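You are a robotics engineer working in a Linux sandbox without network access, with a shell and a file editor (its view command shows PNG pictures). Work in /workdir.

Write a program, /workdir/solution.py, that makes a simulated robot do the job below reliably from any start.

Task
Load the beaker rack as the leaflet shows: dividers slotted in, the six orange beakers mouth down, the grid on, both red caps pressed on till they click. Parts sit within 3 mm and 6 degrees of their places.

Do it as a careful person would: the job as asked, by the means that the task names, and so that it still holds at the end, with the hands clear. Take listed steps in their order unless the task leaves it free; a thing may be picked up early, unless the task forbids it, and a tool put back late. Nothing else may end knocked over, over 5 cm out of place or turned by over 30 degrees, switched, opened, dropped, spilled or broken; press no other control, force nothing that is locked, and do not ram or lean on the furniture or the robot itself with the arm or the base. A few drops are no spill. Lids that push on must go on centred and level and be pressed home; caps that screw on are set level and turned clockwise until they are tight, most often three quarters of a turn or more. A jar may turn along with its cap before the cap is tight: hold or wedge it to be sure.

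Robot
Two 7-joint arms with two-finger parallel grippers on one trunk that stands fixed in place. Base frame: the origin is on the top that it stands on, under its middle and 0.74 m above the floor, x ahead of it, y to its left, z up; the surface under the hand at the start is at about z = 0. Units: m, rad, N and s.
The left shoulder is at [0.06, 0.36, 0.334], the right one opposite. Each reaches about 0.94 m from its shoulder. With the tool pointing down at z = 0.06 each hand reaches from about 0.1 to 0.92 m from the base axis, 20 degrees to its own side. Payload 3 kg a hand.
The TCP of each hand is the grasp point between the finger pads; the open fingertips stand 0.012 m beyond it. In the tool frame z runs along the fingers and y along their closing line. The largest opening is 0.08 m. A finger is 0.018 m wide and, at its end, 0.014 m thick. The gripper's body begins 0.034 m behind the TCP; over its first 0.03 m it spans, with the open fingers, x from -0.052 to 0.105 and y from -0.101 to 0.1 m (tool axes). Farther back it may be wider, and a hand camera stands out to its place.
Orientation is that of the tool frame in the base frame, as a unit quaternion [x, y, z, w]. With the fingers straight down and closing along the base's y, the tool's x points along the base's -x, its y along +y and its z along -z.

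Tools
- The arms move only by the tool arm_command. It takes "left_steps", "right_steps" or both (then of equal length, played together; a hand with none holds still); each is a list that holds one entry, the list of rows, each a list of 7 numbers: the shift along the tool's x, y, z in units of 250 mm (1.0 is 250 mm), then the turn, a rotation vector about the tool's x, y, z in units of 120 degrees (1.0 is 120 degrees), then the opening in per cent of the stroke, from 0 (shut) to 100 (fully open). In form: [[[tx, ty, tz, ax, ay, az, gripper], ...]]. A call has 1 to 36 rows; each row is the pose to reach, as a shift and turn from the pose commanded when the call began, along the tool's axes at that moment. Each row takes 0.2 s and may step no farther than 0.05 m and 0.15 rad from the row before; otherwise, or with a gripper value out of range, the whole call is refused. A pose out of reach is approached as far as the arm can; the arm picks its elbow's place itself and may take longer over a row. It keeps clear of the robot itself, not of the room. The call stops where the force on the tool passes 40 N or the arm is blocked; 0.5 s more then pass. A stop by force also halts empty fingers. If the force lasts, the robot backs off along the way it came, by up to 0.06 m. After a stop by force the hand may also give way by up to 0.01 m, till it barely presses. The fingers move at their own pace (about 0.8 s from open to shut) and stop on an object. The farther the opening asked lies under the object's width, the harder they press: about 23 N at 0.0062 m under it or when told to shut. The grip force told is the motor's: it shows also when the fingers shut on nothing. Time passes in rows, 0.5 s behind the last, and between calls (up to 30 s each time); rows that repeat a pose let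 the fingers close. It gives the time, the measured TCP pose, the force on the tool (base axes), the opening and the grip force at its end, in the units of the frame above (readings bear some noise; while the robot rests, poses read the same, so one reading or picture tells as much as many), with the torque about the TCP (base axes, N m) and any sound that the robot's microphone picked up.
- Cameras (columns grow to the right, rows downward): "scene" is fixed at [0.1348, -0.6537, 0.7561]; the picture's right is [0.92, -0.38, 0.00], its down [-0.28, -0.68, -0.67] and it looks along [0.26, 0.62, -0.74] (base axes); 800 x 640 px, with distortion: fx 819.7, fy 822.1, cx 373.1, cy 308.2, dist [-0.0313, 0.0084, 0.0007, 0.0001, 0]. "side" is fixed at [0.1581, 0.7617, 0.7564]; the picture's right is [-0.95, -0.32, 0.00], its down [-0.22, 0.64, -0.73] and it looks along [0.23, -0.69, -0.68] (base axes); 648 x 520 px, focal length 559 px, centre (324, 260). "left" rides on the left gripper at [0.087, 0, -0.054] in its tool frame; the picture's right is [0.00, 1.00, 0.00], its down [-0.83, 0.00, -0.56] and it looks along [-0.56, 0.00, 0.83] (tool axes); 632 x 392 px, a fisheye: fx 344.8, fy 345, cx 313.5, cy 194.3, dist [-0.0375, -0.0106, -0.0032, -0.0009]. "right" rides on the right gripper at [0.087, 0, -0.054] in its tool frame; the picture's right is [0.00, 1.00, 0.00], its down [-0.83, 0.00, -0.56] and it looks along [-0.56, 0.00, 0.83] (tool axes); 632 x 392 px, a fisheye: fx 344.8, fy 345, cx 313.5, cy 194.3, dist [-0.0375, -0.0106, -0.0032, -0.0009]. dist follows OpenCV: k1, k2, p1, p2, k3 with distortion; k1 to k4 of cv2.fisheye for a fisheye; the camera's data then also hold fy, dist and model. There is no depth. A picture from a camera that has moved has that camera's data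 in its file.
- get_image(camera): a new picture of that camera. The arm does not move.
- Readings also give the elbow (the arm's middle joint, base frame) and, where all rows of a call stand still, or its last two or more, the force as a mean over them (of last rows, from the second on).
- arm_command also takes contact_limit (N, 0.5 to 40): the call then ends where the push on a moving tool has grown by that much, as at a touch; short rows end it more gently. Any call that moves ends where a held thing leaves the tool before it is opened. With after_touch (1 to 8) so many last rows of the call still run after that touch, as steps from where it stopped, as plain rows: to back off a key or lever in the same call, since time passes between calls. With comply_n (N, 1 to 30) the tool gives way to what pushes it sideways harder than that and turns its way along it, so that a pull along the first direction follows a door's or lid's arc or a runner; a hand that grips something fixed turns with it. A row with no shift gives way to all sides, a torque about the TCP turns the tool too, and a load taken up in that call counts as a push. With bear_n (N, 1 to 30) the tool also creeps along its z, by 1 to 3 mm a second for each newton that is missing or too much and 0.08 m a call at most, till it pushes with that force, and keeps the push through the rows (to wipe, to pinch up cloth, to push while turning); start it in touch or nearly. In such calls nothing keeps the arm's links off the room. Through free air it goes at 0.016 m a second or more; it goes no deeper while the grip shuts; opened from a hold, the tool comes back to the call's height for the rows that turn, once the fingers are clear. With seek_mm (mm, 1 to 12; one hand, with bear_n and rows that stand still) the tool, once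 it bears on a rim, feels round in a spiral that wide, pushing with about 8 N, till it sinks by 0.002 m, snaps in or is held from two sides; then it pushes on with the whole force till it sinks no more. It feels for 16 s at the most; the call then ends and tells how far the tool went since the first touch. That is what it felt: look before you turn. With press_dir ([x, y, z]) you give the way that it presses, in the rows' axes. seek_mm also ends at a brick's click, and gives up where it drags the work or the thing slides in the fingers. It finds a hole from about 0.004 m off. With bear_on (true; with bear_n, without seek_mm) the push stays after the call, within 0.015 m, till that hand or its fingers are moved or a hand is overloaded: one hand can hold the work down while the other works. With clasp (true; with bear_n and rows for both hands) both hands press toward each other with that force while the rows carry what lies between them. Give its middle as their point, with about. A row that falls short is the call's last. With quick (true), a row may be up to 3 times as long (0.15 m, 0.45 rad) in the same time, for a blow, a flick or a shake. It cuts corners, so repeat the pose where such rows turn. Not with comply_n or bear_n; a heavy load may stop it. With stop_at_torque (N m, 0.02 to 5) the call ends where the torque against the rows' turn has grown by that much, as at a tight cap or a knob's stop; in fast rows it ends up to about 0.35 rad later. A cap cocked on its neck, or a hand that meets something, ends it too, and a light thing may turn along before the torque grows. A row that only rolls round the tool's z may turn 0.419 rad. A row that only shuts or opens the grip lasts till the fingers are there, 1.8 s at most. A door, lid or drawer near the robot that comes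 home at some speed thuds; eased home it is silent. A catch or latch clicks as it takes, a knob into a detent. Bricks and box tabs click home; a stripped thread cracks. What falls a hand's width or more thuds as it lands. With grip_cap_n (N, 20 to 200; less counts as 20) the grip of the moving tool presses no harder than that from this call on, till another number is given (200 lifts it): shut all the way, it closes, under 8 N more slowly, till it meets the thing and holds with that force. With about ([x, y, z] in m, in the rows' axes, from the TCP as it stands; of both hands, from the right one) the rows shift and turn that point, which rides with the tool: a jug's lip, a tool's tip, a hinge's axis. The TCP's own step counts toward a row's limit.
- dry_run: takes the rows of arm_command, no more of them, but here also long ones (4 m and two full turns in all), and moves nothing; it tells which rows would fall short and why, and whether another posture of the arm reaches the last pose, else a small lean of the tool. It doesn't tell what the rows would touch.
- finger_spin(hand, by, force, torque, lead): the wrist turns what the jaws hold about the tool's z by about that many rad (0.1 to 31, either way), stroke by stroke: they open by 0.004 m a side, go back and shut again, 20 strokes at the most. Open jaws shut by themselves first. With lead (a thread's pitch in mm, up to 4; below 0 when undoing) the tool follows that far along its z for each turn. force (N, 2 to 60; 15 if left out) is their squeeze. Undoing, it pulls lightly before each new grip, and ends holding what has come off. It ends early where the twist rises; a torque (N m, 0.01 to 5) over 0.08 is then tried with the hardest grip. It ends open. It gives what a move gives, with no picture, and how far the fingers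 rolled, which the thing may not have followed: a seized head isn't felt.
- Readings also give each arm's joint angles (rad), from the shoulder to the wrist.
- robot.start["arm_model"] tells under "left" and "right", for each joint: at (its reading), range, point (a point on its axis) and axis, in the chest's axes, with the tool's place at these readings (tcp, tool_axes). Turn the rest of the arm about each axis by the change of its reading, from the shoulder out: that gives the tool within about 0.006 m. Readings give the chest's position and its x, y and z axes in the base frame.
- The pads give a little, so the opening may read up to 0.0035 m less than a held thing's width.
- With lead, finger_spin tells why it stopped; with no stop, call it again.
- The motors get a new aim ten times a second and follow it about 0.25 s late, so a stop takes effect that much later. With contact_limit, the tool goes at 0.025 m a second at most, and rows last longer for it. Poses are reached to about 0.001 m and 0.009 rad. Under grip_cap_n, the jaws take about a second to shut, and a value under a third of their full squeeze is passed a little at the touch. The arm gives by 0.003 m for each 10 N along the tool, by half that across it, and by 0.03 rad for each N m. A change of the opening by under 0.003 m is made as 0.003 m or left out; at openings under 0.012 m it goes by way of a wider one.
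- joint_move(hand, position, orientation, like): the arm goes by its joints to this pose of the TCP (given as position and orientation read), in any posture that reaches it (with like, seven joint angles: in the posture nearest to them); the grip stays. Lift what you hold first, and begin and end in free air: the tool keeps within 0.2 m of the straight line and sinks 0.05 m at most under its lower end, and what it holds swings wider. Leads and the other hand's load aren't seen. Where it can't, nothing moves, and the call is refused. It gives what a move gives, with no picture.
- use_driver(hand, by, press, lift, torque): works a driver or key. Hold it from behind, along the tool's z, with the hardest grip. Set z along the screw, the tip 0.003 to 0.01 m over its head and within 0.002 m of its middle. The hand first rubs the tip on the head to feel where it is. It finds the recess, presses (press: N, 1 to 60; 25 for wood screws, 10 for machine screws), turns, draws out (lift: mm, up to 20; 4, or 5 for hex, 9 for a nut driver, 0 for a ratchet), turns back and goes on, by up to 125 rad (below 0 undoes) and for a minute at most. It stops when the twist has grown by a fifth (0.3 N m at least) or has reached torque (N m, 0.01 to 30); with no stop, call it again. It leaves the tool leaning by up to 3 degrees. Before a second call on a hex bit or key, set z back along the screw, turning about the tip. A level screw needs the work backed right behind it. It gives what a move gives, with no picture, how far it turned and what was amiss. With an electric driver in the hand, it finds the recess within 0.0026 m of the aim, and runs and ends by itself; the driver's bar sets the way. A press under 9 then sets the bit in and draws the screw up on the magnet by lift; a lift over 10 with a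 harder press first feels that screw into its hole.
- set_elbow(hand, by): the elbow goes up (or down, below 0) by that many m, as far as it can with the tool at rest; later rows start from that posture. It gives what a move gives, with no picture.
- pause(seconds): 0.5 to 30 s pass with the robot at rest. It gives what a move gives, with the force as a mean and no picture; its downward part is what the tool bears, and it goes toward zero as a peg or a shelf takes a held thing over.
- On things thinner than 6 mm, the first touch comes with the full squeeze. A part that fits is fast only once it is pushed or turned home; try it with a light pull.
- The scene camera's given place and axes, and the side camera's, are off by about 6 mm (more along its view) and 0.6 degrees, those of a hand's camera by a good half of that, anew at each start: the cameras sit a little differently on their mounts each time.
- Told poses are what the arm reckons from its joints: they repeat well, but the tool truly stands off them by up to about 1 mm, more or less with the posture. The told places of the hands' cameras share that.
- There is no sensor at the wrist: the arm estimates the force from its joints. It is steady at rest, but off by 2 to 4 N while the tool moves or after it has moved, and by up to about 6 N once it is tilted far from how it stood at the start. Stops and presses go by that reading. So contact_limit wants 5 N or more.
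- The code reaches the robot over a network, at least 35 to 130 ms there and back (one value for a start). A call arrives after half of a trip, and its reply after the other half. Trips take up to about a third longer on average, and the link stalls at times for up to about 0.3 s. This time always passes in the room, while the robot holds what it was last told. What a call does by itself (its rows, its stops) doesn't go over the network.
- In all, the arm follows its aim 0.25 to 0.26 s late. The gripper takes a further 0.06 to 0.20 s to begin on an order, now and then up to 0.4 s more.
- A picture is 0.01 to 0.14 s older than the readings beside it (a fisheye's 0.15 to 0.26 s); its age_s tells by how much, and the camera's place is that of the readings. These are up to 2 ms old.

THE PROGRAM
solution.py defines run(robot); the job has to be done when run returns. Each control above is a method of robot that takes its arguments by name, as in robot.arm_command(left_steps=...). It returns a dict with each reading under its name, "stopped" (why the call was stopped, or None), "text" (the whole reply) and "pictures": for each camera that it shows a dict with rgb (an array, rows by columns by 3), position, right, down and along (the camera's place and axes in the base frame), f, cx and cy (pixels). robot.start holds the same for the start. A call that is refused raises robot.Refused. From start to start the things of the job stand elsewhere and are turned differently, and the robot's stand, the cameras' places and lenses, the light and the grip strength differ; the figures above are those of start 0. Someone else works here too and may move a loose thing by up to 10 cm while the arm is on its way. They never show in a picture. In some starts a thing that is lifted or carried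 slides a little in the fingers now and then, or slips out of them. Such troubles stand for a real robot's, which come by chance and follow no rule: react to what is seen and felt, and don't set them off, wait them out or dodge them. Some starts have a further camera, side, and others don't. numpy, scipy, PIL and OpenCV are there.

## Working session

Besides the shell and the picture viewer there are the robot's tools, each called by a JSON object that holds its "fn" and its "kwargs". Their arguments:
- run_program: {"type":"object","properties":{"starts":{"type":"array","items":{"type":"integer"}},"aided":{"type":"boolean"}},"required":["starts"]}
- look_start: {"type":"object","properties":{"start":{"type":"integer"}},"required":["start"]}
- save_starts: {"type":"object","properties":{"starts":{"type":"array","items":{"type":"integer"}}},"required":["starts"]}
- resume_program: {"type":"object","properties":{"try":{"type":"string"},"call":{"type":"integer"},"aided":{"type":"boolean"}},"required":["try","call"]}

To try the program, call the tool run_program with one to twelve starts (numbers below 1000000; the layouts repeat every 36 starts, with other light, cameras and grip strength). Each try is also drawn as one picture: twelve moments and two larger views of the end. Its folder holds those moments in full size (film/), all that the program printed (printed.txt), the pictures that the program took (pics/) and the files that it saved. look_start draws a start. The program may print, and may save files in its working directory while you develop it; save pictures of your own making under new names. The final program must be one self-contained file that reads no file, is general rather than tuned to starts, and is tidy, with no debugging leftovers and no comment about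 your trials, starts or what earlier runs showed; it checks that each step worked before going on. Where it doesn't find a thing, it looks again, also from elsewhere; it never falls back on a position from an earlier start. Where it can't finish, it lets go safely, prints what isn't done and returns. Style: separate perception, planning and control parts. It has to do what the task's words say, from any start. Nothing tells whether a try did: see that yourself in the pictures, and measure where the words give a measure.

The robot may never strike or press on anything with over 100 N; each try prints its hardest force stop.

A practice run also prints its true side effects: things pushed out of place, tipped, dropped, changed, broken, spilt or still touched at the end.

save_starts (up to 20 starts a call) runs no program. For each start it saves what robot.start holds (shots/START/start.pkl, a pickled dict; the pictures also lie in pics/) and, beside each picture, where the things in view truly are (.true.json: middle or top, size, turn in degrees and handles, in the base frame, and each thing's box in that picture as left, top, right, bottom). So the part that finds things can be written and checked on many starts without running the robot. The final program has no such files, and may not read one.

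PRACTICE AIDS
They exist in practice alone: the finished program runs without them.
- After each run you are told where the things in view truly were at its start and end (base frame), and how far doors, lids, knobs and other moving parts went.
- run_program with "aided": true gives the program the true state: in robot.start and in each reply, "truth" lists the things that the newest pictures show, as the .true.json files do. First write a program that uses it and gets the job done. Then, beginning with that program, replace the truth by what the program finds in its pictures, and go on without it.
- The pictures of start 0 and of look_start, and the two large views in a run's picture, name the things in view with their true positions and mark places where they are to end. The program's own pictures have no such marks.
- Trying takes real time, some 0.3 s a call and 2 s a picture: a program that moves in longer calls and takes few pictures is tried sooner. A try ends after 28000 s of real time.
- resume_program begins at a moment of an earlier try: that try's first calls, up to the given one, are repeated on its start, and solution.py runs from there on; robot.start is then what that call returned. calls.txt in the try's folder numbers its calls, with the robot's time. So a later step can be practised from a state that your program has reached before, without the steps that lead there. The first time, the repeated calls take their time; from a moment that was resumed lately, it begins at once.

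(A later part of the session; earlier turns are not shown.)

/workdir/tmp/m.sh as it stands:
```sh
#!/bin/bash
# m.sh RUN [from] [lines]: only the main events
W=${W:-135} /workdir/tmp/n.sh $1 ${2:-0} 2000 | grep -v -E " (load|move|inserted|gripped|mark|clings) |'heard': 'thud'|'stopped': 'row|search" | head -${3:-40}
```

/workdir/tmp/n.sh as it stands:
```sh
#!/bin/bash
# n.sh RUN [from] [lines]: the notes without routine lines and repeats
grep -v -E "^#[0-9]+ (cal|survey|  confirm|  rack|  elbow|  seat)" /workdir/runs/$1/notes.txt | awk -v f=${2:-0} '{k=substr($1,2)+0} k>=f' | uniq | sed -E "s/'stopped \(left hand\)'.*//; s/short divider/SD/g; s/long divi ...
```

{"fn": "run_program", "kwargs": {"starts": [1,7,9,14,18,22,23,26,28,29,33,35], "aided": true}}

```text
start 1: the program ran to its end; ended at 1449 s after 627 calls; force stops 0; side effects: none; picture: runs/033_start1/film.png
truly, at the start (base frame, m): 
truly, at the end (base frame, m): 
Stopped: a beaker is nowhere to be seen.
Not done: 5 x beaker not in place; 1 x grid not in place; 2 x cap not in place

start 7: the program ran to its end; ended at 1280 s after 603 calls; force stops 0; side effects: none; picture: runs/033_start7/film.png
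truly, at the start (base frame, m): 
truly, at the end (base frame, m): small blue beaker rack middle [0.237, -0.039, 0.057], turned 21.0 degrees; long divider middle [0.237, -0.038, 0.036], turned -159.0 degrees; short divider middle [0.268, -0.026, 0.036], turned -69.0 degrees; short divider middle [0.205, -0.051, 0.036], turned -69.0 degrees; orange beaker middle [0.185, -0.095, 0.048], turned -88.0 degrees; orange beaker middle [0.641, -1.279, -0.714], turned 24.0 degrees; orange beaker middle [0.353, -0.225, 0.04], turned 7.0 degrees; orange beaker middle [0.313, -0.046, 0.048], turned -38.0 degrees; orange beaker middle [0.248, -0.071, 0.048], turned -84.0 degrees; orange beaker middle [0.161, -0.031, 0.048], turned -24.0 degrees; hold-down grid middle [0.457, -0.019, 0.014], turned 91.0 degrees; red locking cap middle [0.267, 0.392, 0.01], turned -45.0 degrees; red locking cap middle [0.518, 0.273, 0.01], turned 88.0 degrees; spacer sleeve middle [0.315, 0.545, 0.015], turned 0.0 degrees; black thumb nut middle [0.373, 0.545, 0.009], turned 0.0 degrees; knurled brass nozzle middle [0.431, 0.545, 0.02], turned 0.0 degrees
Stopped: a beaker is nowhere to be seen.
Not done: 2 x beaker not in place; 1 x grid not in place; 2 x cap not in place

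start 9: the program ran to its end; ended at 1174 s after 521 calls; force stops 0; side effects: none; picture: runs/033_start9/film.png
truly, at the start (base frame, m): small blue beaker rack middle [0.25, 0.001, 0.057], turned 33.0 degrees; long divider middle [0.335, 0.178, 0.036], turned 0.0 degrees; short divider middle [0.335, 0.23, 0.036], turned 0.0 degrees; short divider middle [0.335, 0.282, 0.036], turned 0.0 degrees; orange beaker middle [0.26, -0.211, 0.04], turned 6.0 degrees; orange beaker middle [0.154, -0.244, 0.04], turned -11.0 degrees; orange beaker middle [0.35, -0.22, 0.04], turned -28.0 degrees; orange beaker middle [0.304, -0.355, 0.04], turned -5.0 degrees; orange beaker middle [0.444, -0.229, 0.04], turned 14.0 degrees; orange beaker middle [0.492, -0.336, 0.04], turned -26.0 degrees; hold-down grid middle [0.466, 0.023, 0.014], turned -88.0 degrees; red locking cap middle [0.561, 0.23, 0.01], turned 62.0 degrees; red locking cap middle [0.515, 0.238, 0.01], turned 3.0 degrees; beaker rack leaflet middle [0.649, -0.032, 0.133], turned -93.0 degrees; knurled brass nozzle middle [0.479, 0.545, 0.02], turned 0.0 degrees; steel rinse arm middle [0.36, 0.465, 0.007], turned 0.0 degrees
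truly, at the end (base frame, m): small blue beaker rack middle [0.25, 0.001, 0.057], turned 33.0 degrees; long divider middle [0.251, 0.001, 0.036], turned -147.0 degrees; short divider middle [0.222, -0.018, 0.036], turned -57.0 degrees; short divider middle [0.279, 0.019, 0.036], turned -57.0 degrees; orange beaker middle [0.232, 0.029, 0.048], turned -12.0 degrees; orange beaker middle [0.038, -0.074, 0.026], turned 136.0 degrees; orange beaker middle [0.289, 0.067, 0.048], turned -44.0 degrees; orange beaker middle [0.175, -0.008, 0.048], turned -123.0 degrees; orange beaker middle [0.269, -0.027, 0.048], turned 2.0 degrees; orange beaker middle [0.325, 0.009, 0.048], turned 58.0 degrees; hold-down grid middle [0.466, 0.023, 0.014], turned -88.0 degrees; red locking cap middle [0.561, 0.23, 0.01], turned 62.0 degrees; red locking cap middle [0.515, 0.238, 0.01], turned 3.0 degrees; spacer sleeve middle [0.315, 0.545, 0.015], turned 0.0 degrees; black thumb nut middle [0.373, 0.545, 0.009], turned 0.0 degrees; knurled brass nozzle middle [0.431, 0.545, 0.02], turned 0.0 degrees
Stopped: no hand can take the beaker where it lies.
Not done: 1 x beaker not in place; 1 x grid not in place; 2 x cap not in place

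start 14: the program ran to its end; ended at 1563 s after 760 calls; force stops 0; side effects: none; picture: runs/033_start14/film.png
truly, at the start (base frame, m): 
truly, at the end (base frame, m): small blue beaker rack middle [0.236, -0.022, 0.057], turned 14.0 degrees; long divider middle [0.237, -0.022, 0.036], turned -166.0 degrees; short divider middle [0.27, -0.014, 0.036], turned -76.0 degrees; short divider middle [0.204, -0.031, 0.036], turned -76.0 degrees; orange beaker middle [0.163, -0.005, 0.048], turned 12.0 degrees; orange beaker middle [0.229, 0.01, 0.048], turned -64.0 degrees; orange beaker middle [0.244, -0.055, 0.048], turned -89.0 degrees; orange beaker middle [0.293, 0.026, 0.048], turned -23.0 degrees; orange beaker middle [0.178, -0.071, 0.048], turned 38.0 degrees; orange beaker middle [0.311, -0.039, 0.048], turned 124.0 degrees; hold-down grid middle [0.237, -0.022, 0.105], turned 14.0 degrees; red locking cap middle [0.127, -0.049, 0.107], turned -72.0 degrees; red locking cap middle [0.346, 0.005, 0.107], turned 102.0 degrees; steel rinse arm middle [0.36, 0.465, 0.007], turned 0.0 degrees; spray arm leaflet middle [0.654, 0.77, 0.133], turned -90.0 degrees
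The rack is loaded.

start 18: the program ran to its end; ended at 1498 s after 692 calls; force stops 0; side effects: none; picture: runs/033_start18/film.png
truly, at the start (base frame, m): 
truly, at the end (base frame, m): small blue beaker rack middle [0.264, -0.039, 0.057], turned -74.0 degrees; long divider middle [0.264, -0.039, 0.036], turned -75.0 degrees; short divider middle [0.273, -0.071, 0.036], turned -164.0 degrees; short divider middle [0.255, -0.006, 0.036], turned 15.0 degrees; orange beaker middle [0.231, -0.047, 0.048], turned 119.0 degrees; orange beaker middle [0.296, -0.031, 0.048], turned 139.0 degrees; orange beaker middle [0.277, 0.035, 0.048], turned 102.0 degrees; orange beaker middle [0.212, 0.017, 0.048], turned 95.0 degrees; orange beaker middle [0.315, -0.096, 0.048], turned 146.0 degrees; orange beaker middle [0.249, -0.113, 0.048], turned -46.0 degrees; hold-down grid middle [0.264, -0.039, 0.105], turned -75.0 degrees; red locking cap middle [0.233, 0.07, 0.107], turned -14.0 degrees; red locking cap middle [0.294, -0.148, 0.107], turned 163.0 degrees; spacer sleeve middle [0.315, 0.545, 0.015], turned 0.0 degrees; grey wash arm middle [0.255, 0.77, 0.011], turned -90.0 degrees; bearing ring middle [0.25, 0.545, 0.005], turned 0.0 degrees
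The rack is loaded.

start 22: the program ran to its end; ended at 1118 s after 509 calls; force stops 0; side effects: none; picture: runs/033_start22/film.png
truly, at the start (base frame, m): 
truly, at the end (base frame, m): small blue beaker rack middle [0.185, 0.076, 0.056], turned 98.0 degrees; long divider middle [0.186, 0.076, 0.035], turned -82.0 degrees; short divider middle [0.191, 0.042, 0.035], turned 9.0 degrees; short divider middle [0.181, 0.11, 0.035], turned 8.0 degrees; orange beaker middle [0.219, 0.08, 0.048], turned -8.0 degrees; orange beaker middle [0.143, 0.137, 0.046], turned -108.0 degrees; orange beaker middle [0.162, 0.004, 0.047], turned -175.0 degrees; orange beaker middle [0.21, 0.148, 0.048], turned -54.0 degrees; orange beaker middle [0.152, 0.07, 0.046], turned 102.0 degrees; orange beaker middle [0.064, 0.14, 0.025], turned 42.0 degrees; hold-down grid middle [0.467, 0.002, 0.014], turned -94.0 degrees; red locking cap middle [0.201, 0.285, 0.01], turned -49.0 degrees; red locking cap middle [0.405, 0.402, 0.01], turned -104.0 degrees; spacer sleeve middle [0.315, 0.595, 0.015], turned 0.0 degrees; black thumb nut middle [0.373, 0.595, 0.009], turned 0.0 degrees; knurled brass nozzle middle [0.431, 0.595, 0.02], turned 0.0 degrees
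Stopped: no hand can take the beaker where it lies.
Not done: 1 x beaker not in place; 1 x grid not in place; 2 x cap not in place

start 23: the program ran to its end; ended at 1378 s after 670 calls; force stops 0; side effects: none; picture: runs/033_start23/film.png
truly, at the start (base frame, m): small blue beaker rack middle [0.319, -0.119, 0.057], turned -90.0 degrees; long divider middle [0.335, 0.078, 0.036], turned 0.0 degrees; short divider middle [0.335, 0.13, 0.036], turned 0.0 degrees; short divider middle [0.335, 0.182, 0.036], turned 0.0 degrees; orange beaker middle [0.177, -0.194, 0.04], turned -8.0 degrees; orange beaker middle [0.253, -0.344, 0.04], turned -13.0 degrees; orange beaker middle [0.363, -0.321, 0.04], turned 6.0 degrees; orange beaker middle [0.283, -0.437, 0.04], turned -21.0 degrees; orange beaker middle [0.462, -0.293, 0.04], turned 16.0 degrees; orange beaker middle [0.459, -0.386, 0.04], turned -31.0 degrees; hold-down grid middle [0.477, -0.105, 0.014], turned -92.0 degrees; red locking cap middle [0.476, 0.195, 0.01], turned -151.0 degrees; red locking cap middle [0.539, 0.097, 0.01], turned -128.0 degrees; beaker rack leaflet middle [0.649, -0.239, 0.133], turned -90.0 degrees
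truly, at the end (base frame, m): small blue beaker rack middle [0.319, -0.118, 0.057], turned -90.0 degrees; long divider middle [0.319, -0.118, 0.036], turned 90.0 degrees; short divider middle [0.32, -0.084, 0.036], turned 0.0 degrees; short divider middle [0.32, -0.152, 0.036], turned 0.0 degrees; orange beaker middle [0.285, -0.186, 0.048], turned 122.0 degrees; orange beaker middle [0.353, -0.186, 0.048], turned 17.0 degrees; orange beaker middle [0.353, -0.118, 0.048], turned -113.0 degrees; orange beaker middle [0.286, -0.05, 0.048], turned -60.0 degrees; orange beaker middle [0.285, -0.118, 0.048], turned 60.0 degrees; orange beaker middle [0.354, -0.05, 0.048], turned -45.0 degrees; hold-down grid middle [0.32, -0.119, 0.105], turned 90.0 degrees; red locking cap middle [0.32, -0.231, 0.107], turned 129.0 degrees; red locking cap middle [0.319, -0.005, 0.107], turned -130.0 degrees; grey wash arm middle [0.255, 0.67, 0.011], turned -90.0 degrees; spacer sleeve middle [0.315, 0.445, 0.015], turned 0.0 degrees; black thumb nut middle [0.373, 0.445, 0.009], turned 0.0 degrees
The rack is loaded.

start 26: the program ran to its end; ended at 1686 s after 799 calls; force stops 0; side effects: none; picture: runs/033_start26/film.png
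truly, at the start (base frame, m): 
truly, at the end (base frame, m): small blue beaker rack middle [0.214, 0.008, 0.057], turned -80.0 degrees; long divider middle [0.215, 0.008, 0.036], turned -80.0 degrees; short divider middle [0.22, -0.026, 0.036], turned -170.0 degrees; short divider middle [0.209, 0.041, 0.035], turned 10.0 degrees; orange beaker middle [0.255, -0.054, 0.049], turned 14.0 degrees; orange beaker middle [0.246, 0.014, 0.049], turned 145.0 degrees; orange beaker middle [0.233, 0.081, 0.048], turned 91.0 degrees; orange beaker middle [0.17, 0.069, 0.046], turned -23.0 degrees; orange beaker middle [0.179, 0.003, 0.047], turned -125.0 degrees; orange beaker middle [0.19, -0.065, 0.047], turned 118.0 degrees; hold-down grid middle [0.212, 0.008, 0.105], turned 100.0 degrees; red locking cap middle [0.232, -0.104, 0.107], turned 7.0 degrees; red locking cap middle [0.194, 0.119, 0.106], turned -125.0 degrees; spacer sleeve middle [0.315, 0.545, 0.015], turned 0.0 degrees; grey wash arm middle [0.255, 0.77, 0.011], turned -90.0 degrees; bearing ring middle [0.25, 0.545, 0.005], turned 0.0 degrees
The rack is loaded.

start 28: the program ran to its end; ended at 889 s after 387 calls; force stops 0; side effects: none; picture: runs/033_start28/film.png
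truly, at the start (base frame, m): 
truly, at the end (base frame, m): 
Stopped: a beaker is nowhere to be seen.
Not done: 4 x beaker not in place; 1 x grid not in place; 2 x cap not in place

start 29: the program ran to its end; ended at 1455 s after 656 calls; force stops 0; side effects: none; picture: runs/033_start29/film.png
truly, at the start (base frame, m): 
truly, at the end (base frame, m): small blue beaker rack middle [0.24, 0.055, 0.057], turned 135.0 degrees; long divider middle [0.24, 0.056, 0.036], turned -45.0 degrees; short divider middle [0.264, 0.031, 0.036], turned -135.0 degrees; short divider middle [0.216, 0.079, 0.036], turned -135.0 degrees; orange beaker middle [0.265, -0.017, 0.048], turned 132.0 degrees; orange beaker middle [0.217, 0.031, 0.048], turned 110.0 degrees; orange beaker middle [0.263, 0.079, 0.048], turned -174.0 degrees; orange beaker middle [0.167, 0.08, 0.048], turned -70.0 degrees; orange beaker middle [0.217, 0.127, 0.048], turned -72.0 degrees; orange beaker middle [0.311, 0.03, 0.048], turned -131.0 degrees; hold-down grid middle [0.241, 0.056, 0.105], turned -45.0 degrees; red locking cap middle [0.16, 0.135, 0.107], turned -1.0 degrees; red locking cap middle [0.32, -0.025, 0.107], turned -18.0 degrees; spacer sleeve middle [0.315, 0.595, 0.015], turned 0.0 degrees; black thumb nut middle [0.373, 0.595, 0.009], turned 0.0 degrees; knurled brass nozzle middle [0.431, 0.595, 0.02], turned 0.0 degrees
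The rack is loaded.

start 33: the program ran to its end; ended at 1695 s after 785 calls; force stops 0; side effects: none; picture: runs/033_start33/film.png
truly, at the start (base frame, m): 
truly, at the end (base frame, m): small blue beaker rack middle [0.262, -0.03, 0.057], turned 64.0 degrees; long divider middle [0.261, -0.03, 0.036], turned -116.0 degrees; short divider middle [0.247, -0.061, 0.036], turned -26.0 degrees; short divider middle [0.276, 0.001, 0.036], turned -26.0 degrees; orange beaker middle [0.322, 0.016, 0.048], turned -89.0 degrees; orange beaker middle [0.292, -0.045, 0.048], turned -121.0 degrees; orange beaker middle [0.231, -0.015, 0.048], turned -141.0 degrees; orange beaker middle [0.26, 0.045, 0.048], turned -90.0 degrees; orange beaker middle [0.262, -0.106, 0.048], turned 163.0 degrees; orange beaker middle [0.201, -0.076, 0.048], turned 66.0 degrees; hold-down grid middle [0.261, -0.031, 0.105], turned -116.0 degrees; red locking cap middle [0.213, -0.132, 0.107], turned 106.0 degrees; red locking cap middle [0.311, 0.072, 0.107], turned -14.0 degrees; spacer sleeve middle [0.315, 0.545, 0.015], turned 0.0 degrees; bearing ring middle [0.25, 0.545, 0.005], turned 0.0 degrees; steel rinse arm middle [0.36, 0.465, 0.007], turned 0.0 degrees
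The rack is loaded.

start 35: the program ran to its end; ended at 1325 s after 636 calls; force stops 0; side effects: none; picture: runs/033_start35/film.png
truly, at the start (base frame, m): small blue beaker rack middle [0.2, -0.004, 0.056], turned 56.0 degrees; long divider middle [0.335, 0.178, 0.036], turned 0.0 degrees; short divider middle [0.335, 0.23, 0.036], turned 0.0 degrees; short divider middle [0.335, 0.282, 0.036], turned 0.0 degrees; orange beaker middle [0.266, -0.212, 0.04], turned 3.0 degrees; orange beaker middle [0.132, -0.229, 0.04], turned -23.0 degrees; orange beaker middle [0.349, -0.216, 0.04], turned -4.0 degrees; orange beaker middle [0.332, -0.342, 0.04], turned -27.0 degrees; orange beaker middle [0.486, -0.215, 0.04], turned 30.0 degrees; orange beaker middle [0.466, -0.326, 0.04], turned -29.0 degrees; hold-down grid middle [0.475, -0.02, 0.014], turned -90.0 degrees; red locking cap middle [0.233, 0.288, 0.01], turned -3.0 degrees; red locking cap middle [0.45, 0.302, 0.01], turned -73.0 degrees; beaker rack leaflet middle [0.648, -0.101, 0.133], turned -92.0 degrees; knurled brass nozzle middle [0.479, 0.545, 0.02], turned 0.0 degrees
truly, at the end (base frame, m): small blue beaker rack middle [0.199, -0.003, 0.056], turned 56.0 degrees; long divider middle [0.199, -0.003, 0.035], turned -124.0 degrees; short divider middle [0.181, -0.032, 0.035], turned -34.0 degrees; short divider middle [0.218, 0.025, 0.036], turned -34.0 degrees; orange beaker middle [0.208, 0.072, 0.048], turned 81.0 degrees; orange beaker middle [0.171, 0.016, 0.047], turned -76.0 degrees; orange beaker middle [0.264, 0.036, 0.049], turned -136.0 degrees; orange beaker middle [0.133, -0.041, 0.046], turned -110.0 degrees; orange beaker middle [0.191, -0.078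, 0.047], turned 96.0 degrees; orange beaker middle [0.228, -0.022, 0.048], turned -6.0 degrees; hold-down grid middle [0.197, -0.003, 0.104], turned 56.0 degrees; red locking cap middle [0.135, -0.097, 0.105], turned 82.0 degrees; red locking cap middle [0.26, 0.091, 0.108], turned -67.0 degrees; spacer sleeve middle [0.315, 0.545, 0.015], turned 0.0 degrees; black thumb nut middle [0.373, 0.545, 0.009], turned 0.0 degrees; knurled brass nozzle middle [0.431, 0.545, 0.02], turned 0.0 degrees
The rack is loaded.
```

```bash
cd /workdir; for s in 1 7 9 14 18 22 23 26 28 29 33 35; do echo == $s; tmp/m.sh 033_start$s 0 400 | grep -E "SETBACK|handover|drag|close|wall|set down|straighten|moved beaker" | sed -E 's/SETBACK the beaker is lost/LOST/' | cut -c1-100 | head -22; done
```

```text
== 1
#69 SETBACK the LD is lost [347.7 -22.5 180.5]
#95   close LD(0.3355 -0.0217 0.0077 y-179.8 l0.0 s0.85) 1628
#216 LOST [ 212.9 -435.   109.9]
#249 LOST [ 182.4 -517.7  233.5]
#336 LOST [ 293.5 -199.2  228.9]
#362   close beaker(0.3637 -0.2561 0.1045 y90.4 l140.3 s0.96) 231
#378 set down right beaker(0.5200 0.0340 0.0285 y180.0 l92.0 s0.00) [506.9 34.0 33.2 -0.0 -167.1 -0.
#399 LOST [ 300.4 -420.3  233.2]
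#415 moved beaker(0.5397 -0.5559 0.0006 y0.0 l0.1 s0.76)
#425   close beaker(0.3110 -0.4284 0.0284 y140.5 l93.5 s1.00) 244
#486 moved beaker(0.5377 -0.5504 0.0002 y0.0 l0.1 s0.69)
#627 wall 1999 cpu 403
== 7
#183 LOST [ 253.8 -310.   233.5]
#276 LOST [160.8 -31.5 233.5]
#300   close beaker(0.1706 -0.0566 0.0519 y-68.9 l64.3 s0.98) 239
#342 straighten 8 58
#462 moved beaker(0.4530 -0.3933 -0.0004 y-0.0 l0.0 s0.68)
#603 wall 1844 cpu 307
== 9
#175 LOST [ 153.7 -244.5  208. ]
#202   close beaker(0.0688 -0.0473 0.0290 y41.8 l94.0 s1.00) 236
#242 straighten 7 60
#288 LOST [ 330.5 -175.2  240. ]
#312   close beaker(0.3312 -0.3017 0.0285 y78.1 l93.6 s1.00) 242
#331 LOST [ 391.  -161.2  236.3]
#359   close beaker(0.2720 -0.0837 0.0309 y122.9 l93.4 s0.99) 240
#521 wall 1745 cpu 262
== 14
#243 straighten 7 48
#291 LOST [ 327.9 -336.3  219.3]
#327 LOST [ 329.5 -339.2  225.9]
#399 LOST [ 468.  -193.7  226.4]
#425   close beaker(0.6323 -0.3311 0.0285 y-29.2 l93.6 s1.00) 238
#480 LOST [ 568.  -294.8   78.4]
#506   close beaker(0.6347 -0.3289 0.0285 y-29.0 l93.6 s1.00) 240
#615 SETBACK the grid does not go in [235.8 -22.6 128.8]
#701 SETBACK the cap is lost [191.1 126.5  57.3]
#726   close cap(0.1901 0.1311 -0.0007 y110.8 l0.8 s0.99) 176
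#760 wall 2017 cpu 250
== 18
#221 LOST [ 422.3 -229.3  145.9]
#252 LOST [ 423.9 -227.9  183.3]
#277   close beaker(0.3852 -0.2636 0.0282 y118.0 l93.4 s1.00) 238
#297 LOST [ 363.3 -204.1  225.5]
#324   close beaker(0.3146 -0.1720 0.0280 y167.2 l93.1 s1.00) 222
#628 SETBACK the cap does not go in [233.2  70.3 131.3]
#635 SETBACK the cap does not go in [233.8  70.3 131.6]
#642 SETBACK the cap does not go in [233.9  70.  132.1]
#644 set down left cap(0.4480 0.0020 0.0000 y-0.0 l0.0 s0.00) [448.2 1.8 23.0 -56.4 -155.0 -7.9]
#671 SETBACK the cap does not go in [234.4  70.4 129.6]
#692 wall 1993 cpu 243
== 22
#178 LOST [ 241.7 -296.3  233.8]
#205   close beaker(0.3454 -0.2511 0.0281 y-27.6 l93.1 s0.99) 196
#338 LOST [150.7  71.1 228.2]
#361   close beaker(0.0345 0.1682 0.0292 y135.7 l94.1 s0.99) 136
#377 LOST [150.3  70.4 227.1]
#403   close beaker(0.1469 0.0741 0.0062 y-47.7 l0.8 s0.81) 208
#461 set down left beaker(0.3520 -0.1980 0.0000 y-0.0 l0.0 s0.00) [356.8 -189.6 50.0 128.7 74.3 -53.
#509 wall 1589 cpu 229
== 23
#312 straighten 4 58
#358 LOST [ 421.4 -226.   235.4]
#387 LOST [ 458.3 -286.2  136. ]
#459 LOST [ 462.8 -331.6  226.2]
#484   close beaker(0.4770 -0.3046 0.0280 y-23.8 l93.0 s1.00) 238
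#502 set down right beaker(0.3902 -0.3574 0.0000 y-0.0 l0.0 s0.00) [390.4 -357.6 54.9 -136.1 63.5 57
#639 SETBACK the cap does not go in [319.4  -5.2 130.1]
#647 SETBACK the cap does not go in [320.1  -5.6 129.6]
#670 wall 1714 cpu 211
== 26
#107 SETBACK the SD is lost [362.6 282.  128.4]
#137   close SD(0.3371 0.2820 0.0078 y-179.2 l0.1 s0.92) 1150
#246 LOST [ 269.7 -273.7  103.9]
#369 LOST [ 473.1 -335.8  226.2]
#394   close beaker(0.4778 -0.3360 0.0285 y174.7 l93.5 s1.00) 238
#434 straighten 7 58
#519 LOST [ 190.2 -113.9  237.3]
#544   close beaker(0.1974 -0.1725 0.0282 y138.6 l93.0 s1.00) 244
#564 LOST [ 251.9 -221.4   63.6]
#593   close beaker(0.1972 -0.1763 0.0285 y143.9 l93.6 s1.00) 240
#777 SETBACK the cap does not go in [ 230.3 -103.7  131.3]
#799 wall 2157 cpu 277
== 28
#169 LOST [ 223.3 -339.   111.6]
#277 LOST [ 431.8 -340.6  226.4]
#387 wall 1448 cpu 233
== 29
#174 LOST [286.1  57.7 236.3]
#199   close beaker(0.2915 0.0174 0.0488 y-136.4 l60.0 s0.96) 224
#325 LOST [328.9  -0.1 225.8]
#350   close beaker(0.4461 -0.0806 0.0285 y156.1 l93.6 s0.99) 238
#368 LOST [312.3  30.4 233.6]
#393   close beaker(0.4242 -0.0749 0.0280 y-122.6 l87.5 s0.99) 220
#506 set down right beaker(0.3924 -0.1708 0.0000 y-0.0 l0.0 s0.00) [392.9 -171.1 55.2 -150.4 40.3 64
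#656 wall 1976 cpu 268
== 33
#192 LOST [ 145.5 -226.6  207.8]
#225   close beaker(0.1466 -0.2714 0.0277 y157.1 l92.5 s0.90) 217
#277 LOST [327.1   1.1 228.7]
#302   close beaker(0.4083 0.0586 0.0289 y80.9 l91.8 s1.00) 240
#322 LOST [ 408.8 -213.6  230.2]
#426 LOST [ 239.8 -227.4  226.7]
#526 SETBACK the beaker does not go in [293.1 -44.1 135.4]
#574 set down right beaker(0.4240 -0.2220 0.0285 y180.0 l92.0 s0.00) [409.0 -222.0 34.0 0.0 178.0 0.
#599 set down left beaker(0.3840 -0.2540 0.0000 y-0.0 l0.0 s0.00) [388.0 -242.9 46.8 71.7 -102.4 41.
#725 SETBACK the cap is lost [471.5 236.9  51.6]
#750   close cap(0.4496 0.3317 -0.0006 y34.2 l0.4 s1.00) 172
#785 wall 2180 cpu 284
== 35
#217 LOST [ 330.7 -158.2  230.2]
#242   close beaker(0.4276 -0.1863 0.0279 y-127.1 l87.9 s0.96) 244
#298 LOST [ 268.3 -211.   226.6]
#406 LOST [298.6 -60.9 226.4]
#482 set down right beaker(0.3840 -0.2220 0.0000 y-0.0 l0.0 s0.00) [392.8 -214.6 47.1 41.6 -114.4 24
#636 wall 1812 cpu 230
```

```bash
cd /workdir; grep -c "does not go in" runs/026_*/notes.txt runs/024_*/notes.txt 2>/dev/null | tr '\n' ' '; echo; for x in "18 590 692" "23 610 670" "26 750 799" "14 590 640"; do set -- $x; echo == $1; awk -v a=$2 -v b=$3 '{k=substr($1,2)+0} k>=a&&k<=b' runs/033_start$1/notes.txt | grep -v -E "elbow|stopped| move " | cut -c1-150; done
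```

```text
runs/026_start1/notes.txt:0 runs/026_start13/notes.txt:4 runs/026_start16/notes.txt:1 runs/026_start22/notes.txt:14 runs/026_start27/notes.txt:2 runs/026_start30/notes.txt:1 runs/026_start32/notes.txt:1 runs/026_start34/notes.txt:0 runs/026_start35/notes.txt:1 runs/026_start4/notes.txt:2 runs/026_start5/notes.txt:0 runs/026_start9/notes.txt:0 runs/024_start0/notes.txt:0 runs/024_start1/notes.txt:0 runs/024_start16/notes.txt:0 runs/024_start22/notes.txt:2 runs/024_start3/notes.txt:1 runs/024_start32/notes.txt:1 runs/024_start34/notes.txt:1 runs/024_start35/notes.txt:0 runs/024_start4/notes.txt:0 runs/024_start5/notes.txt:1 runs/024_start7/notes.txt:0 runs/024_start9/notes.txt:0 
== 18
#591   load 32 0.88 [0.5 -0.0 -0.3 -0.0 -0.1 -0.0] 0.5
#591   rack 463 0.81 [-0.1 -0.0 0.0 -0.0 0.0 0.1]
#593 inserted left True [-0.9 -0.0 2.6 0.1 0.1 0.1] [1.7, -0.5, -0.1]
#604   rack 710 0.85 [0.2 -0.0 -0.0 0.0 -0.0 -0.1]
#611 pick left cap(0.4485 0.3452 -0.0005 y0.0 l0.3 s0.97) moved [-0.9 0.7 -0.1 -0.2 -0.2 0.0] grip [0.0 0.0 23.0 -0.0 -164.0 -0.0]
#614   confirm 56 0.96 [-0.1 -0.1 0.3 -0.0 0.0 0.0]
#616   confirm 60 0.93 [0.3 0.3 0.3 -0.0 0.0 0.0]
#617 gripped 0.0191 39.1
#622   load 32 0.94 [-0.2 -0.1 0.0 0.0 -0.9 0.0] 0.7
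#622   rack 243 0.81 [0.2 0.7 -0.0 -0.0 0.0 0.1]
#624   load 33 0.88 [0.1 -0.0 -0.1 0.0 -0.3 0.0] 0.4
#624   rack 434 0.84 [-0.2 0.0 0.0 0.0 -0.0 -0.1]
#628 inserted left True [0.2 0.7 13.2 -0.4 0.3 0.3] [0.0, 0.0, 0.3]
#628 SETBACK the cap does not go in [233.2  70.3 131.3]
#631   load 33 0.94 [0.0 0.0 -0.1 0.0 -0.3 0.0] 0.3
#631   rack 267 0.79 [-0.2 0.3 -0.0 -0.0 0.0 0.0]
#633   load 33 0.94 [0.3 0.0 -0.1 0.0 -0.0 0.0] 0.4
#633   rack 496 0.8 [0.0 0.1 -0.0 0.0 -0.0 -0.0]
#635 inserted left True [0.2 -0.0 13.5 0.0 0.2 0.2] [0.1, 0.8, 1.6]
#635 SETBACK the cap does not go in [233.8  70.3 131.6]
#638   load 33 0.88 [0.1 0.1 -0.1 0.0 -0.6 0.0] 0.7
#638   rack 276 0.86 [-0.2 -0.6 0.0 -0.0 0.0 0.1]
#640   load 33 0.88 [0.2 0.0 -0.1 0.0 -0.3 0.0] 0.5
#640   rack 513 0.88 [0.1 0.1 -0.0 0.0 -0.0 -0.0]
#642 inserted left True [-0.1 -0.1 14.0 0.3 0.4 -0.2] [1.2, 0.1, -1.3]
#642 SETBACK the cap does not go in [233.9  70.  132.1]
#644 set down left cap(0.4480 0.0020 0.0000 y-0.0 l0.0 s0.00) [448.2 1.8 23.0 -56.4 -155.0 -7.9]
#657 pick right cap(0.4478 0.0023 -0.0013 y0.0 l0.1 s0.97) moved [-0.2 0.3 -1.3 -0.1 0.0 0.0] grip [0.0 0.0 22.1 -0.0 -172.0 -0.0]
#660   confirm 60 0.92 [0.5 0.4 0.6 -0.0 0.0 0.0]
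#662   confirm 60 0.93 [0.5 0.4 0.6 -0.0 -0.0 -0.0]
#663 gripped 0.0189 38.9
#667   load 31 1 [-0.5 -0.1 0.3 0.0 -0.5 0.0] 0.4
#667   rack 292 0.82 [-0.3 0.3 -0.0 0.0 -0.0 -0.2]
#669   load 31 0.97 [0.1 -0.0 -0.1 -0.0 -0.8 -0.0] 0.9
#669   rack 552 0.82 [0.0 0.1 -0.0 -0.0 0.0 0.0]
#671 inserted right True [0.4 -0.5 12.1 0.0 0.1 0.0] [-0.9, -0.7, -2.6]
#671 SETBACK the cap does not go in [234.4  70.4 129.6]
#675   load 31 0.97 [-0.3 -0.0 0.1 0.0 -0.8 0.0] 0.7
#675   rack 296 0.89 [0.1 -0.4 0.0 -0.0 0.0 0.1]
#677   load 30 0.8 [0.2 0.1 -0.2 0.0 -0.7 0.0] 0.7
#677   rack 553 0.88 [-0.0 -0.1 0.0 0.0 -0.0 -0.0]
#679 inserted right True [0.3 -0.2 1.8 -0.1 -0.0 0.0] [-0.5, -0.4, -0.3]
#690   rack 675 0.8 [-0.1 0.6 -0.0 -0.0 0.0 0.2]
#692 wall 1993 cpu 243
== 23
#618   rack 799 0.89 [0.4 0.1 -0.0 0.0 0.0 -0.0]
#625 pick left cap(0.5389 0.0969 -0.0008 y-0.0 l0.2 s0.99) moved [0.7 0.6 -0.9 -0.1 0.0 0.0] grip [0.0 0.0 22.1 -0.0 -172.0 -0.0]
#628   confirm 60 1 [0.1 -0.0 0.3 0.0 0.0 -0.0]
#630   confirm 60 0.95 [0.4 -0.2 0.1 0.0 0.0 -0.0]
#631 gripped 0.0192 20.9
#635   load 33 0.79 [-0.3 -0.0 0.1 0.0 -0.5 0.0] 0.5
#635   rack 262 0.78 [0.0 0.3 0.0 -0.0 -0.0 0.1]
#637   load 33 0.76 [0.0 -0.0 -0.0 0.0 -0.9 0.0] 1
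#637   rack 506 0.8 [-0.1 0.0 -0.0 0.0 0.0 -0.0]
#639 inserted left True [-0.4 -0.1 13.1 0.1 0.0 0.1] [-1.1, 0.2, -0.4]
#639 SETBACK the cap does not go in [319.4  -5.2 130.1]
#643   load 33 0.85 [0.4 -0.1 -0.1 0.0 0.3 0.0] 0.6
#643   rack 295 0.84 [-0.6 -0.2 -0.0 -0.0 -0.0 0.0]
#645   load 33 0.94 [1.1 0.0 -0.7 0.0 -0.1 0.0] 0.8
#645   rack 555 0.85 [0.3 -0.0 -0.0 -0.0 -0.0 0.0]
#647 inserted left True [-0.5 -0.2 12.6 0.1 -0.0 0.0] [-2.1, 1.8, -0.4]
#647 SETBACK the cap does not go in [320.1  -5.6 129.6]
#652   load 33 0.91 [-0.7 -0.2 -0.1 0.0 -0.7 0.0] 1.5
#652   rack 284 0.76 [0.6 0.3 0.0 -0.0 -0.0 0.0]
#654   load 33 0.91 [0.1 -0.1 -0.5 0.0 -0.3 0.0] 1
#654   rack 534 0.77 [-0.1 -0.0 -0.0 -0.0 -0.0 0.0]
#657 inserted left True [-0.0 -0.2 2.1 0.1 -0.1 -0.1] [0.2, -0.9, 0.0]
#668   rack 915 0.84 [-0.0 0.0 0.0 -0.0 -0.0 0.0]
#670 wall 1714 cpu 211
== 26
#752   rack 513 0.75 [0.4 1.1 0.0 0.0 0.0 -0.8]
#761 pick left cap(0.4034 0.3682 -0.0007 y0.0 l0.2 s0.98) moved [0.8 -0.2 -0.1 -0.2 -0.1 0.0] grip [0.0 0.0 23.0 -0.0 -164.0 -0.0]
#764   confirm 56 0.93 [0.3 0.5 0.4 -0.0 -0.0 0.0]
#766   confirm 60 0.95 [0.4 0.2 -0.1 0.0 0.0 -0.0]
#767 gripped 0.0191 29.5
#773   load 33 0.7 [-0.2 -0.0 0.1 0.0 0.0 0.0] 0.1
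#773   rack 233 0.8 [-0.2 0.0 0.0 0.0 0.0 -0.0]
#775   load 33 0.94 [0.3 -0.1 -0.1 0.0 -0.5 0.0] 0.8
#775   rack 440 0.8 [0.0 -0.1 -0.0 -0.0 -0.0 0.0]
#777 inserted left True [-0.6 -0.4 12.9 0.2 -0.0 -0.4] [-1.1, 1.0, -0.3]
#777 SETBACK the cap does not go in [ 230.3 -103.7  131.3]
#781   load 32 0.94 [-0.0 -0.1 -0.0 0.0 -0.1 0.0] 0.5
#781   rack 262 0.81 [-0.4 -0.1 -0.0 0.0 0.0 -0.0]
#783   load 33 0.97 [-0.0 -0.1 -0.0 0.0 -0.3 0.0] 0.4
#783   rack 490 0.8 [0.1 0.0 0.0 0.0 0.0 -0.0]
#785 inserted left True [-0.4 0.1 2.6 0.1 -0.2 -0.3] [-1.1, 0.2, 0.1]
#797   rack 664 0.84 [-0.2 -0.9 -0.0 -0.0 -0.0 0.4]
#799 wall 2157 cpu 277
== 14
#593   rack 1050 0.74 [-0.2 0.6 -0.0 -0.0 -0.0 -0.1]
#593   seat 4 206 0.73 [-1.2 0.9 0.0 -0.0 0.0 0.0]
#593   seat 3 186 0.79 [-0.3 -0.6 -0.0 -0.0 0.0 0.0]
#593   seat 7 165 0.76 [-0.1 0.2 -0.1 -0.0 -0.0 -0.0]
#593   seat 5 168 0.92 [-1.2 -0.3 0.0 -0.0 -0.0 0.0]
#593   seat 6 187 0.73 [0.2 0.3 0.0 -0.0 -0.0 0.0]
#593   seat 8 199 0.69 [-1.0 1.1 0.1 0.0 0.0 -0.0]
#600 pick left grid(0.4779 0.0214 -0.0002 y92.4 l0.2 s0.98) moved [-1.4 0.0 0.3 -0.2 0.7 -0.2] grip [0.0 0.0 21.0 -127.3 127.3 0.0]
#603   confirm 393 0.99 [-1.0 0.8 1.0 0.0 -0.1 -0.1]
#605   confirm 303 0.97 [-1.0 0.6 1.2 -0.1 -0.0 -0.1]
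#606 gripped 0.0602 25.5
#610   load 322 0.8 [0.2 -0.2 -0.1 0.0 -0.1 0.0] 0.9
#610   rack 259 0.82 [-0.4 0.5 0.0 -0.0 -0.0 -0.1]
#612   load 322 0.83 [0.2 -0.2 -0.1 0.1 -0.2 0.0] 0.8
#612   rack 479 0.82 [-0.1 -0.2 0.0 0.0 0.0 0.0]
#615 inserted left True [-0.4 -0.0 17.9 -0.4 -0.2 0.0] [-0.5, 0.6, -3.0]
#615 SETBACK the grid does not go in [235.8 -22.6 128.8]
#630 measured 3 843 0.76 [0.4 -0.5 -1.6 -0.3 0.1 -0.6]
#630   rack 1287 0.76 [0.1 0.4 0.0 0.0 0.0 0.5]
#637 inserted left True [-0.4 -0.1 1.9 -0.2 0.2 0.2] [0.7, 0.9, 0.5]
```

```bash
cd /workdir; for r in runs/024_* runs/026_* runs/028_* runs/032_* runs/033_*; do grep -B1 "does not go in" $r/notes.txt | grep -v '^--' | paste - - | sed -E "s/^#([0-9]+) inserted (left|right) (True|False) (\[[^]]*\]).*SETBACK the (.*) does not go in.*/$(basename $r) \1 \2 \5 \4/"; done | cut -c1-100
```

```text
024_start22 437 left cap [0.4 -0.4 14.8 -0.1 -0.3 0.3]
024_start22 446 left cap [-0.3 -0.3 12.7 -0.1 -0.1 0.1]
024_start3 457 right cap [0.1 -0.3 12.7 -0.2 0.4 -0.0]
024_start32 263 left beaker [-0.6 0.3 54.2 0.2 -0.2 0.1]
024_start34 78 left long divider [-0.2 0.2 22.0 0.1 0.1 -0.1]
024_start5 467 right cap [1.0 0.0 10.8 0.0 -0.1 0.1]
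026_start13 80 right long divider [0.1 -0.1 37.9 0.2 -0.3 -0.1]
026_start13 99 right long divider [0.5 -0.1 39.5 0.2 -0.1 0.0]
026_start13 569 right cap [0.2 -0.4 13.0 0.0 -0.2 -0.1]
026_start13 624 left cap [-0.6 -0.2 11.2 -0.2 -0.2 0.1]
026_start16 230 right beaker [-0.0 -0.0 43.4 0.0 -0.2 -0.1]
026_start22 353 right long divider [-0.0 0.0 19.6 0.3 -0.0 -0.3]
026_start22 367 right long divider [0.5 -0.2 22.0 -0.1 0.2 0.2]
026_start22 388 right long divider [0.1 0.1 22.1 0.1 -0.1 0.1]
026_start22 408 right long divider [0.6 -0.2 34.1 -0.1 0.1 -0.2]
026_start22 428 right long divider [1.0 0.1 34.3 -0.1 0.1 0.0]
026_start22 451 right long divider [0.9 -0.7 34.1 -0.1 0.0 0.3]
026_start22 472 right long divider [0.8 -0.3 34.1 -0.1 0.0 0.2]
026_start22 493 right long divider [0.7 -0.4 33.9 0.2 0.1 -0.1]
026_start22 515 right long divider [0.6 -0.2 34.2 0.0 -0.0 -0.1]
026_start22 536 right long divider [0.3 -0.1 33.9 -0.2 -0.1 0.0]
026_start22 556 right long divider [0.6 -0.3 33.9 -0.0 -0.1 0.0]
026_start22 576 right long divider [1.2 -0.5 33.8 -0.0 -0.1 0.0]
026_start22 596 right long divider [0.5 -0.2 33.8 0.3 -0.1 0.4]
026_start22 616 right long divider [1.2 0.2 33.7 -0.1 -0.1 0.0]
026_start27 181 right beaker [0.1 0.4 51.3 0.1 0.2 0.1]
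026_start27 190 right beaker [0.2 0.4 48.6 -0.1 -0.1 -0.0]
026_start30 497 left cap [-0.1 -0.2 12.6 0.1 -0.1 -0.2]
026_start32 513 left cap [-0.6 -0.1 12.6 -0.2 -0.3 -0.2]
026_start35 80 right long divider [0.7 -0.3 46.0 0.3 0.1 -0.1]
026_start4 156 left short divider [-0.9 -2.0 49.0 -0.5 -0.3 -0.4]
026_start4 629 left cap [0.4 0.0 13.0 -0.0 0.0 -0.0]
033_start14 615 left grid [-0.4 -0.0 17.9 -0.4 -0.2 0.0]
033_start18 628 left cap [0.2 0.7 13.2 -0.4 0.3 0.3]
033_start18 635 left cap [0.2 -0.0 13.5 0.0 0.2 0.2]
033_start18 642 left cap [-0.1 -0.1 14.0 0.3 0.4 -0.2]
033_start18 671 right cap [0.4 -0.5 12.1 0.0 0.1 0.0]
033_start23 639 left cap [-0.4 -0.1 13.1 0.1 0.0 0.1]
033_start23 647 left cap [-0.5 -0.2 12.6 0.1 -0.0 0.0]
033_start26 777 left cap [-0.6 -0.4 12.9 0.2 -0.0 -0.4]
033_start33 526 right beaker [0.3 -0.3 53.8 0.3 0.1 -0.1]
```

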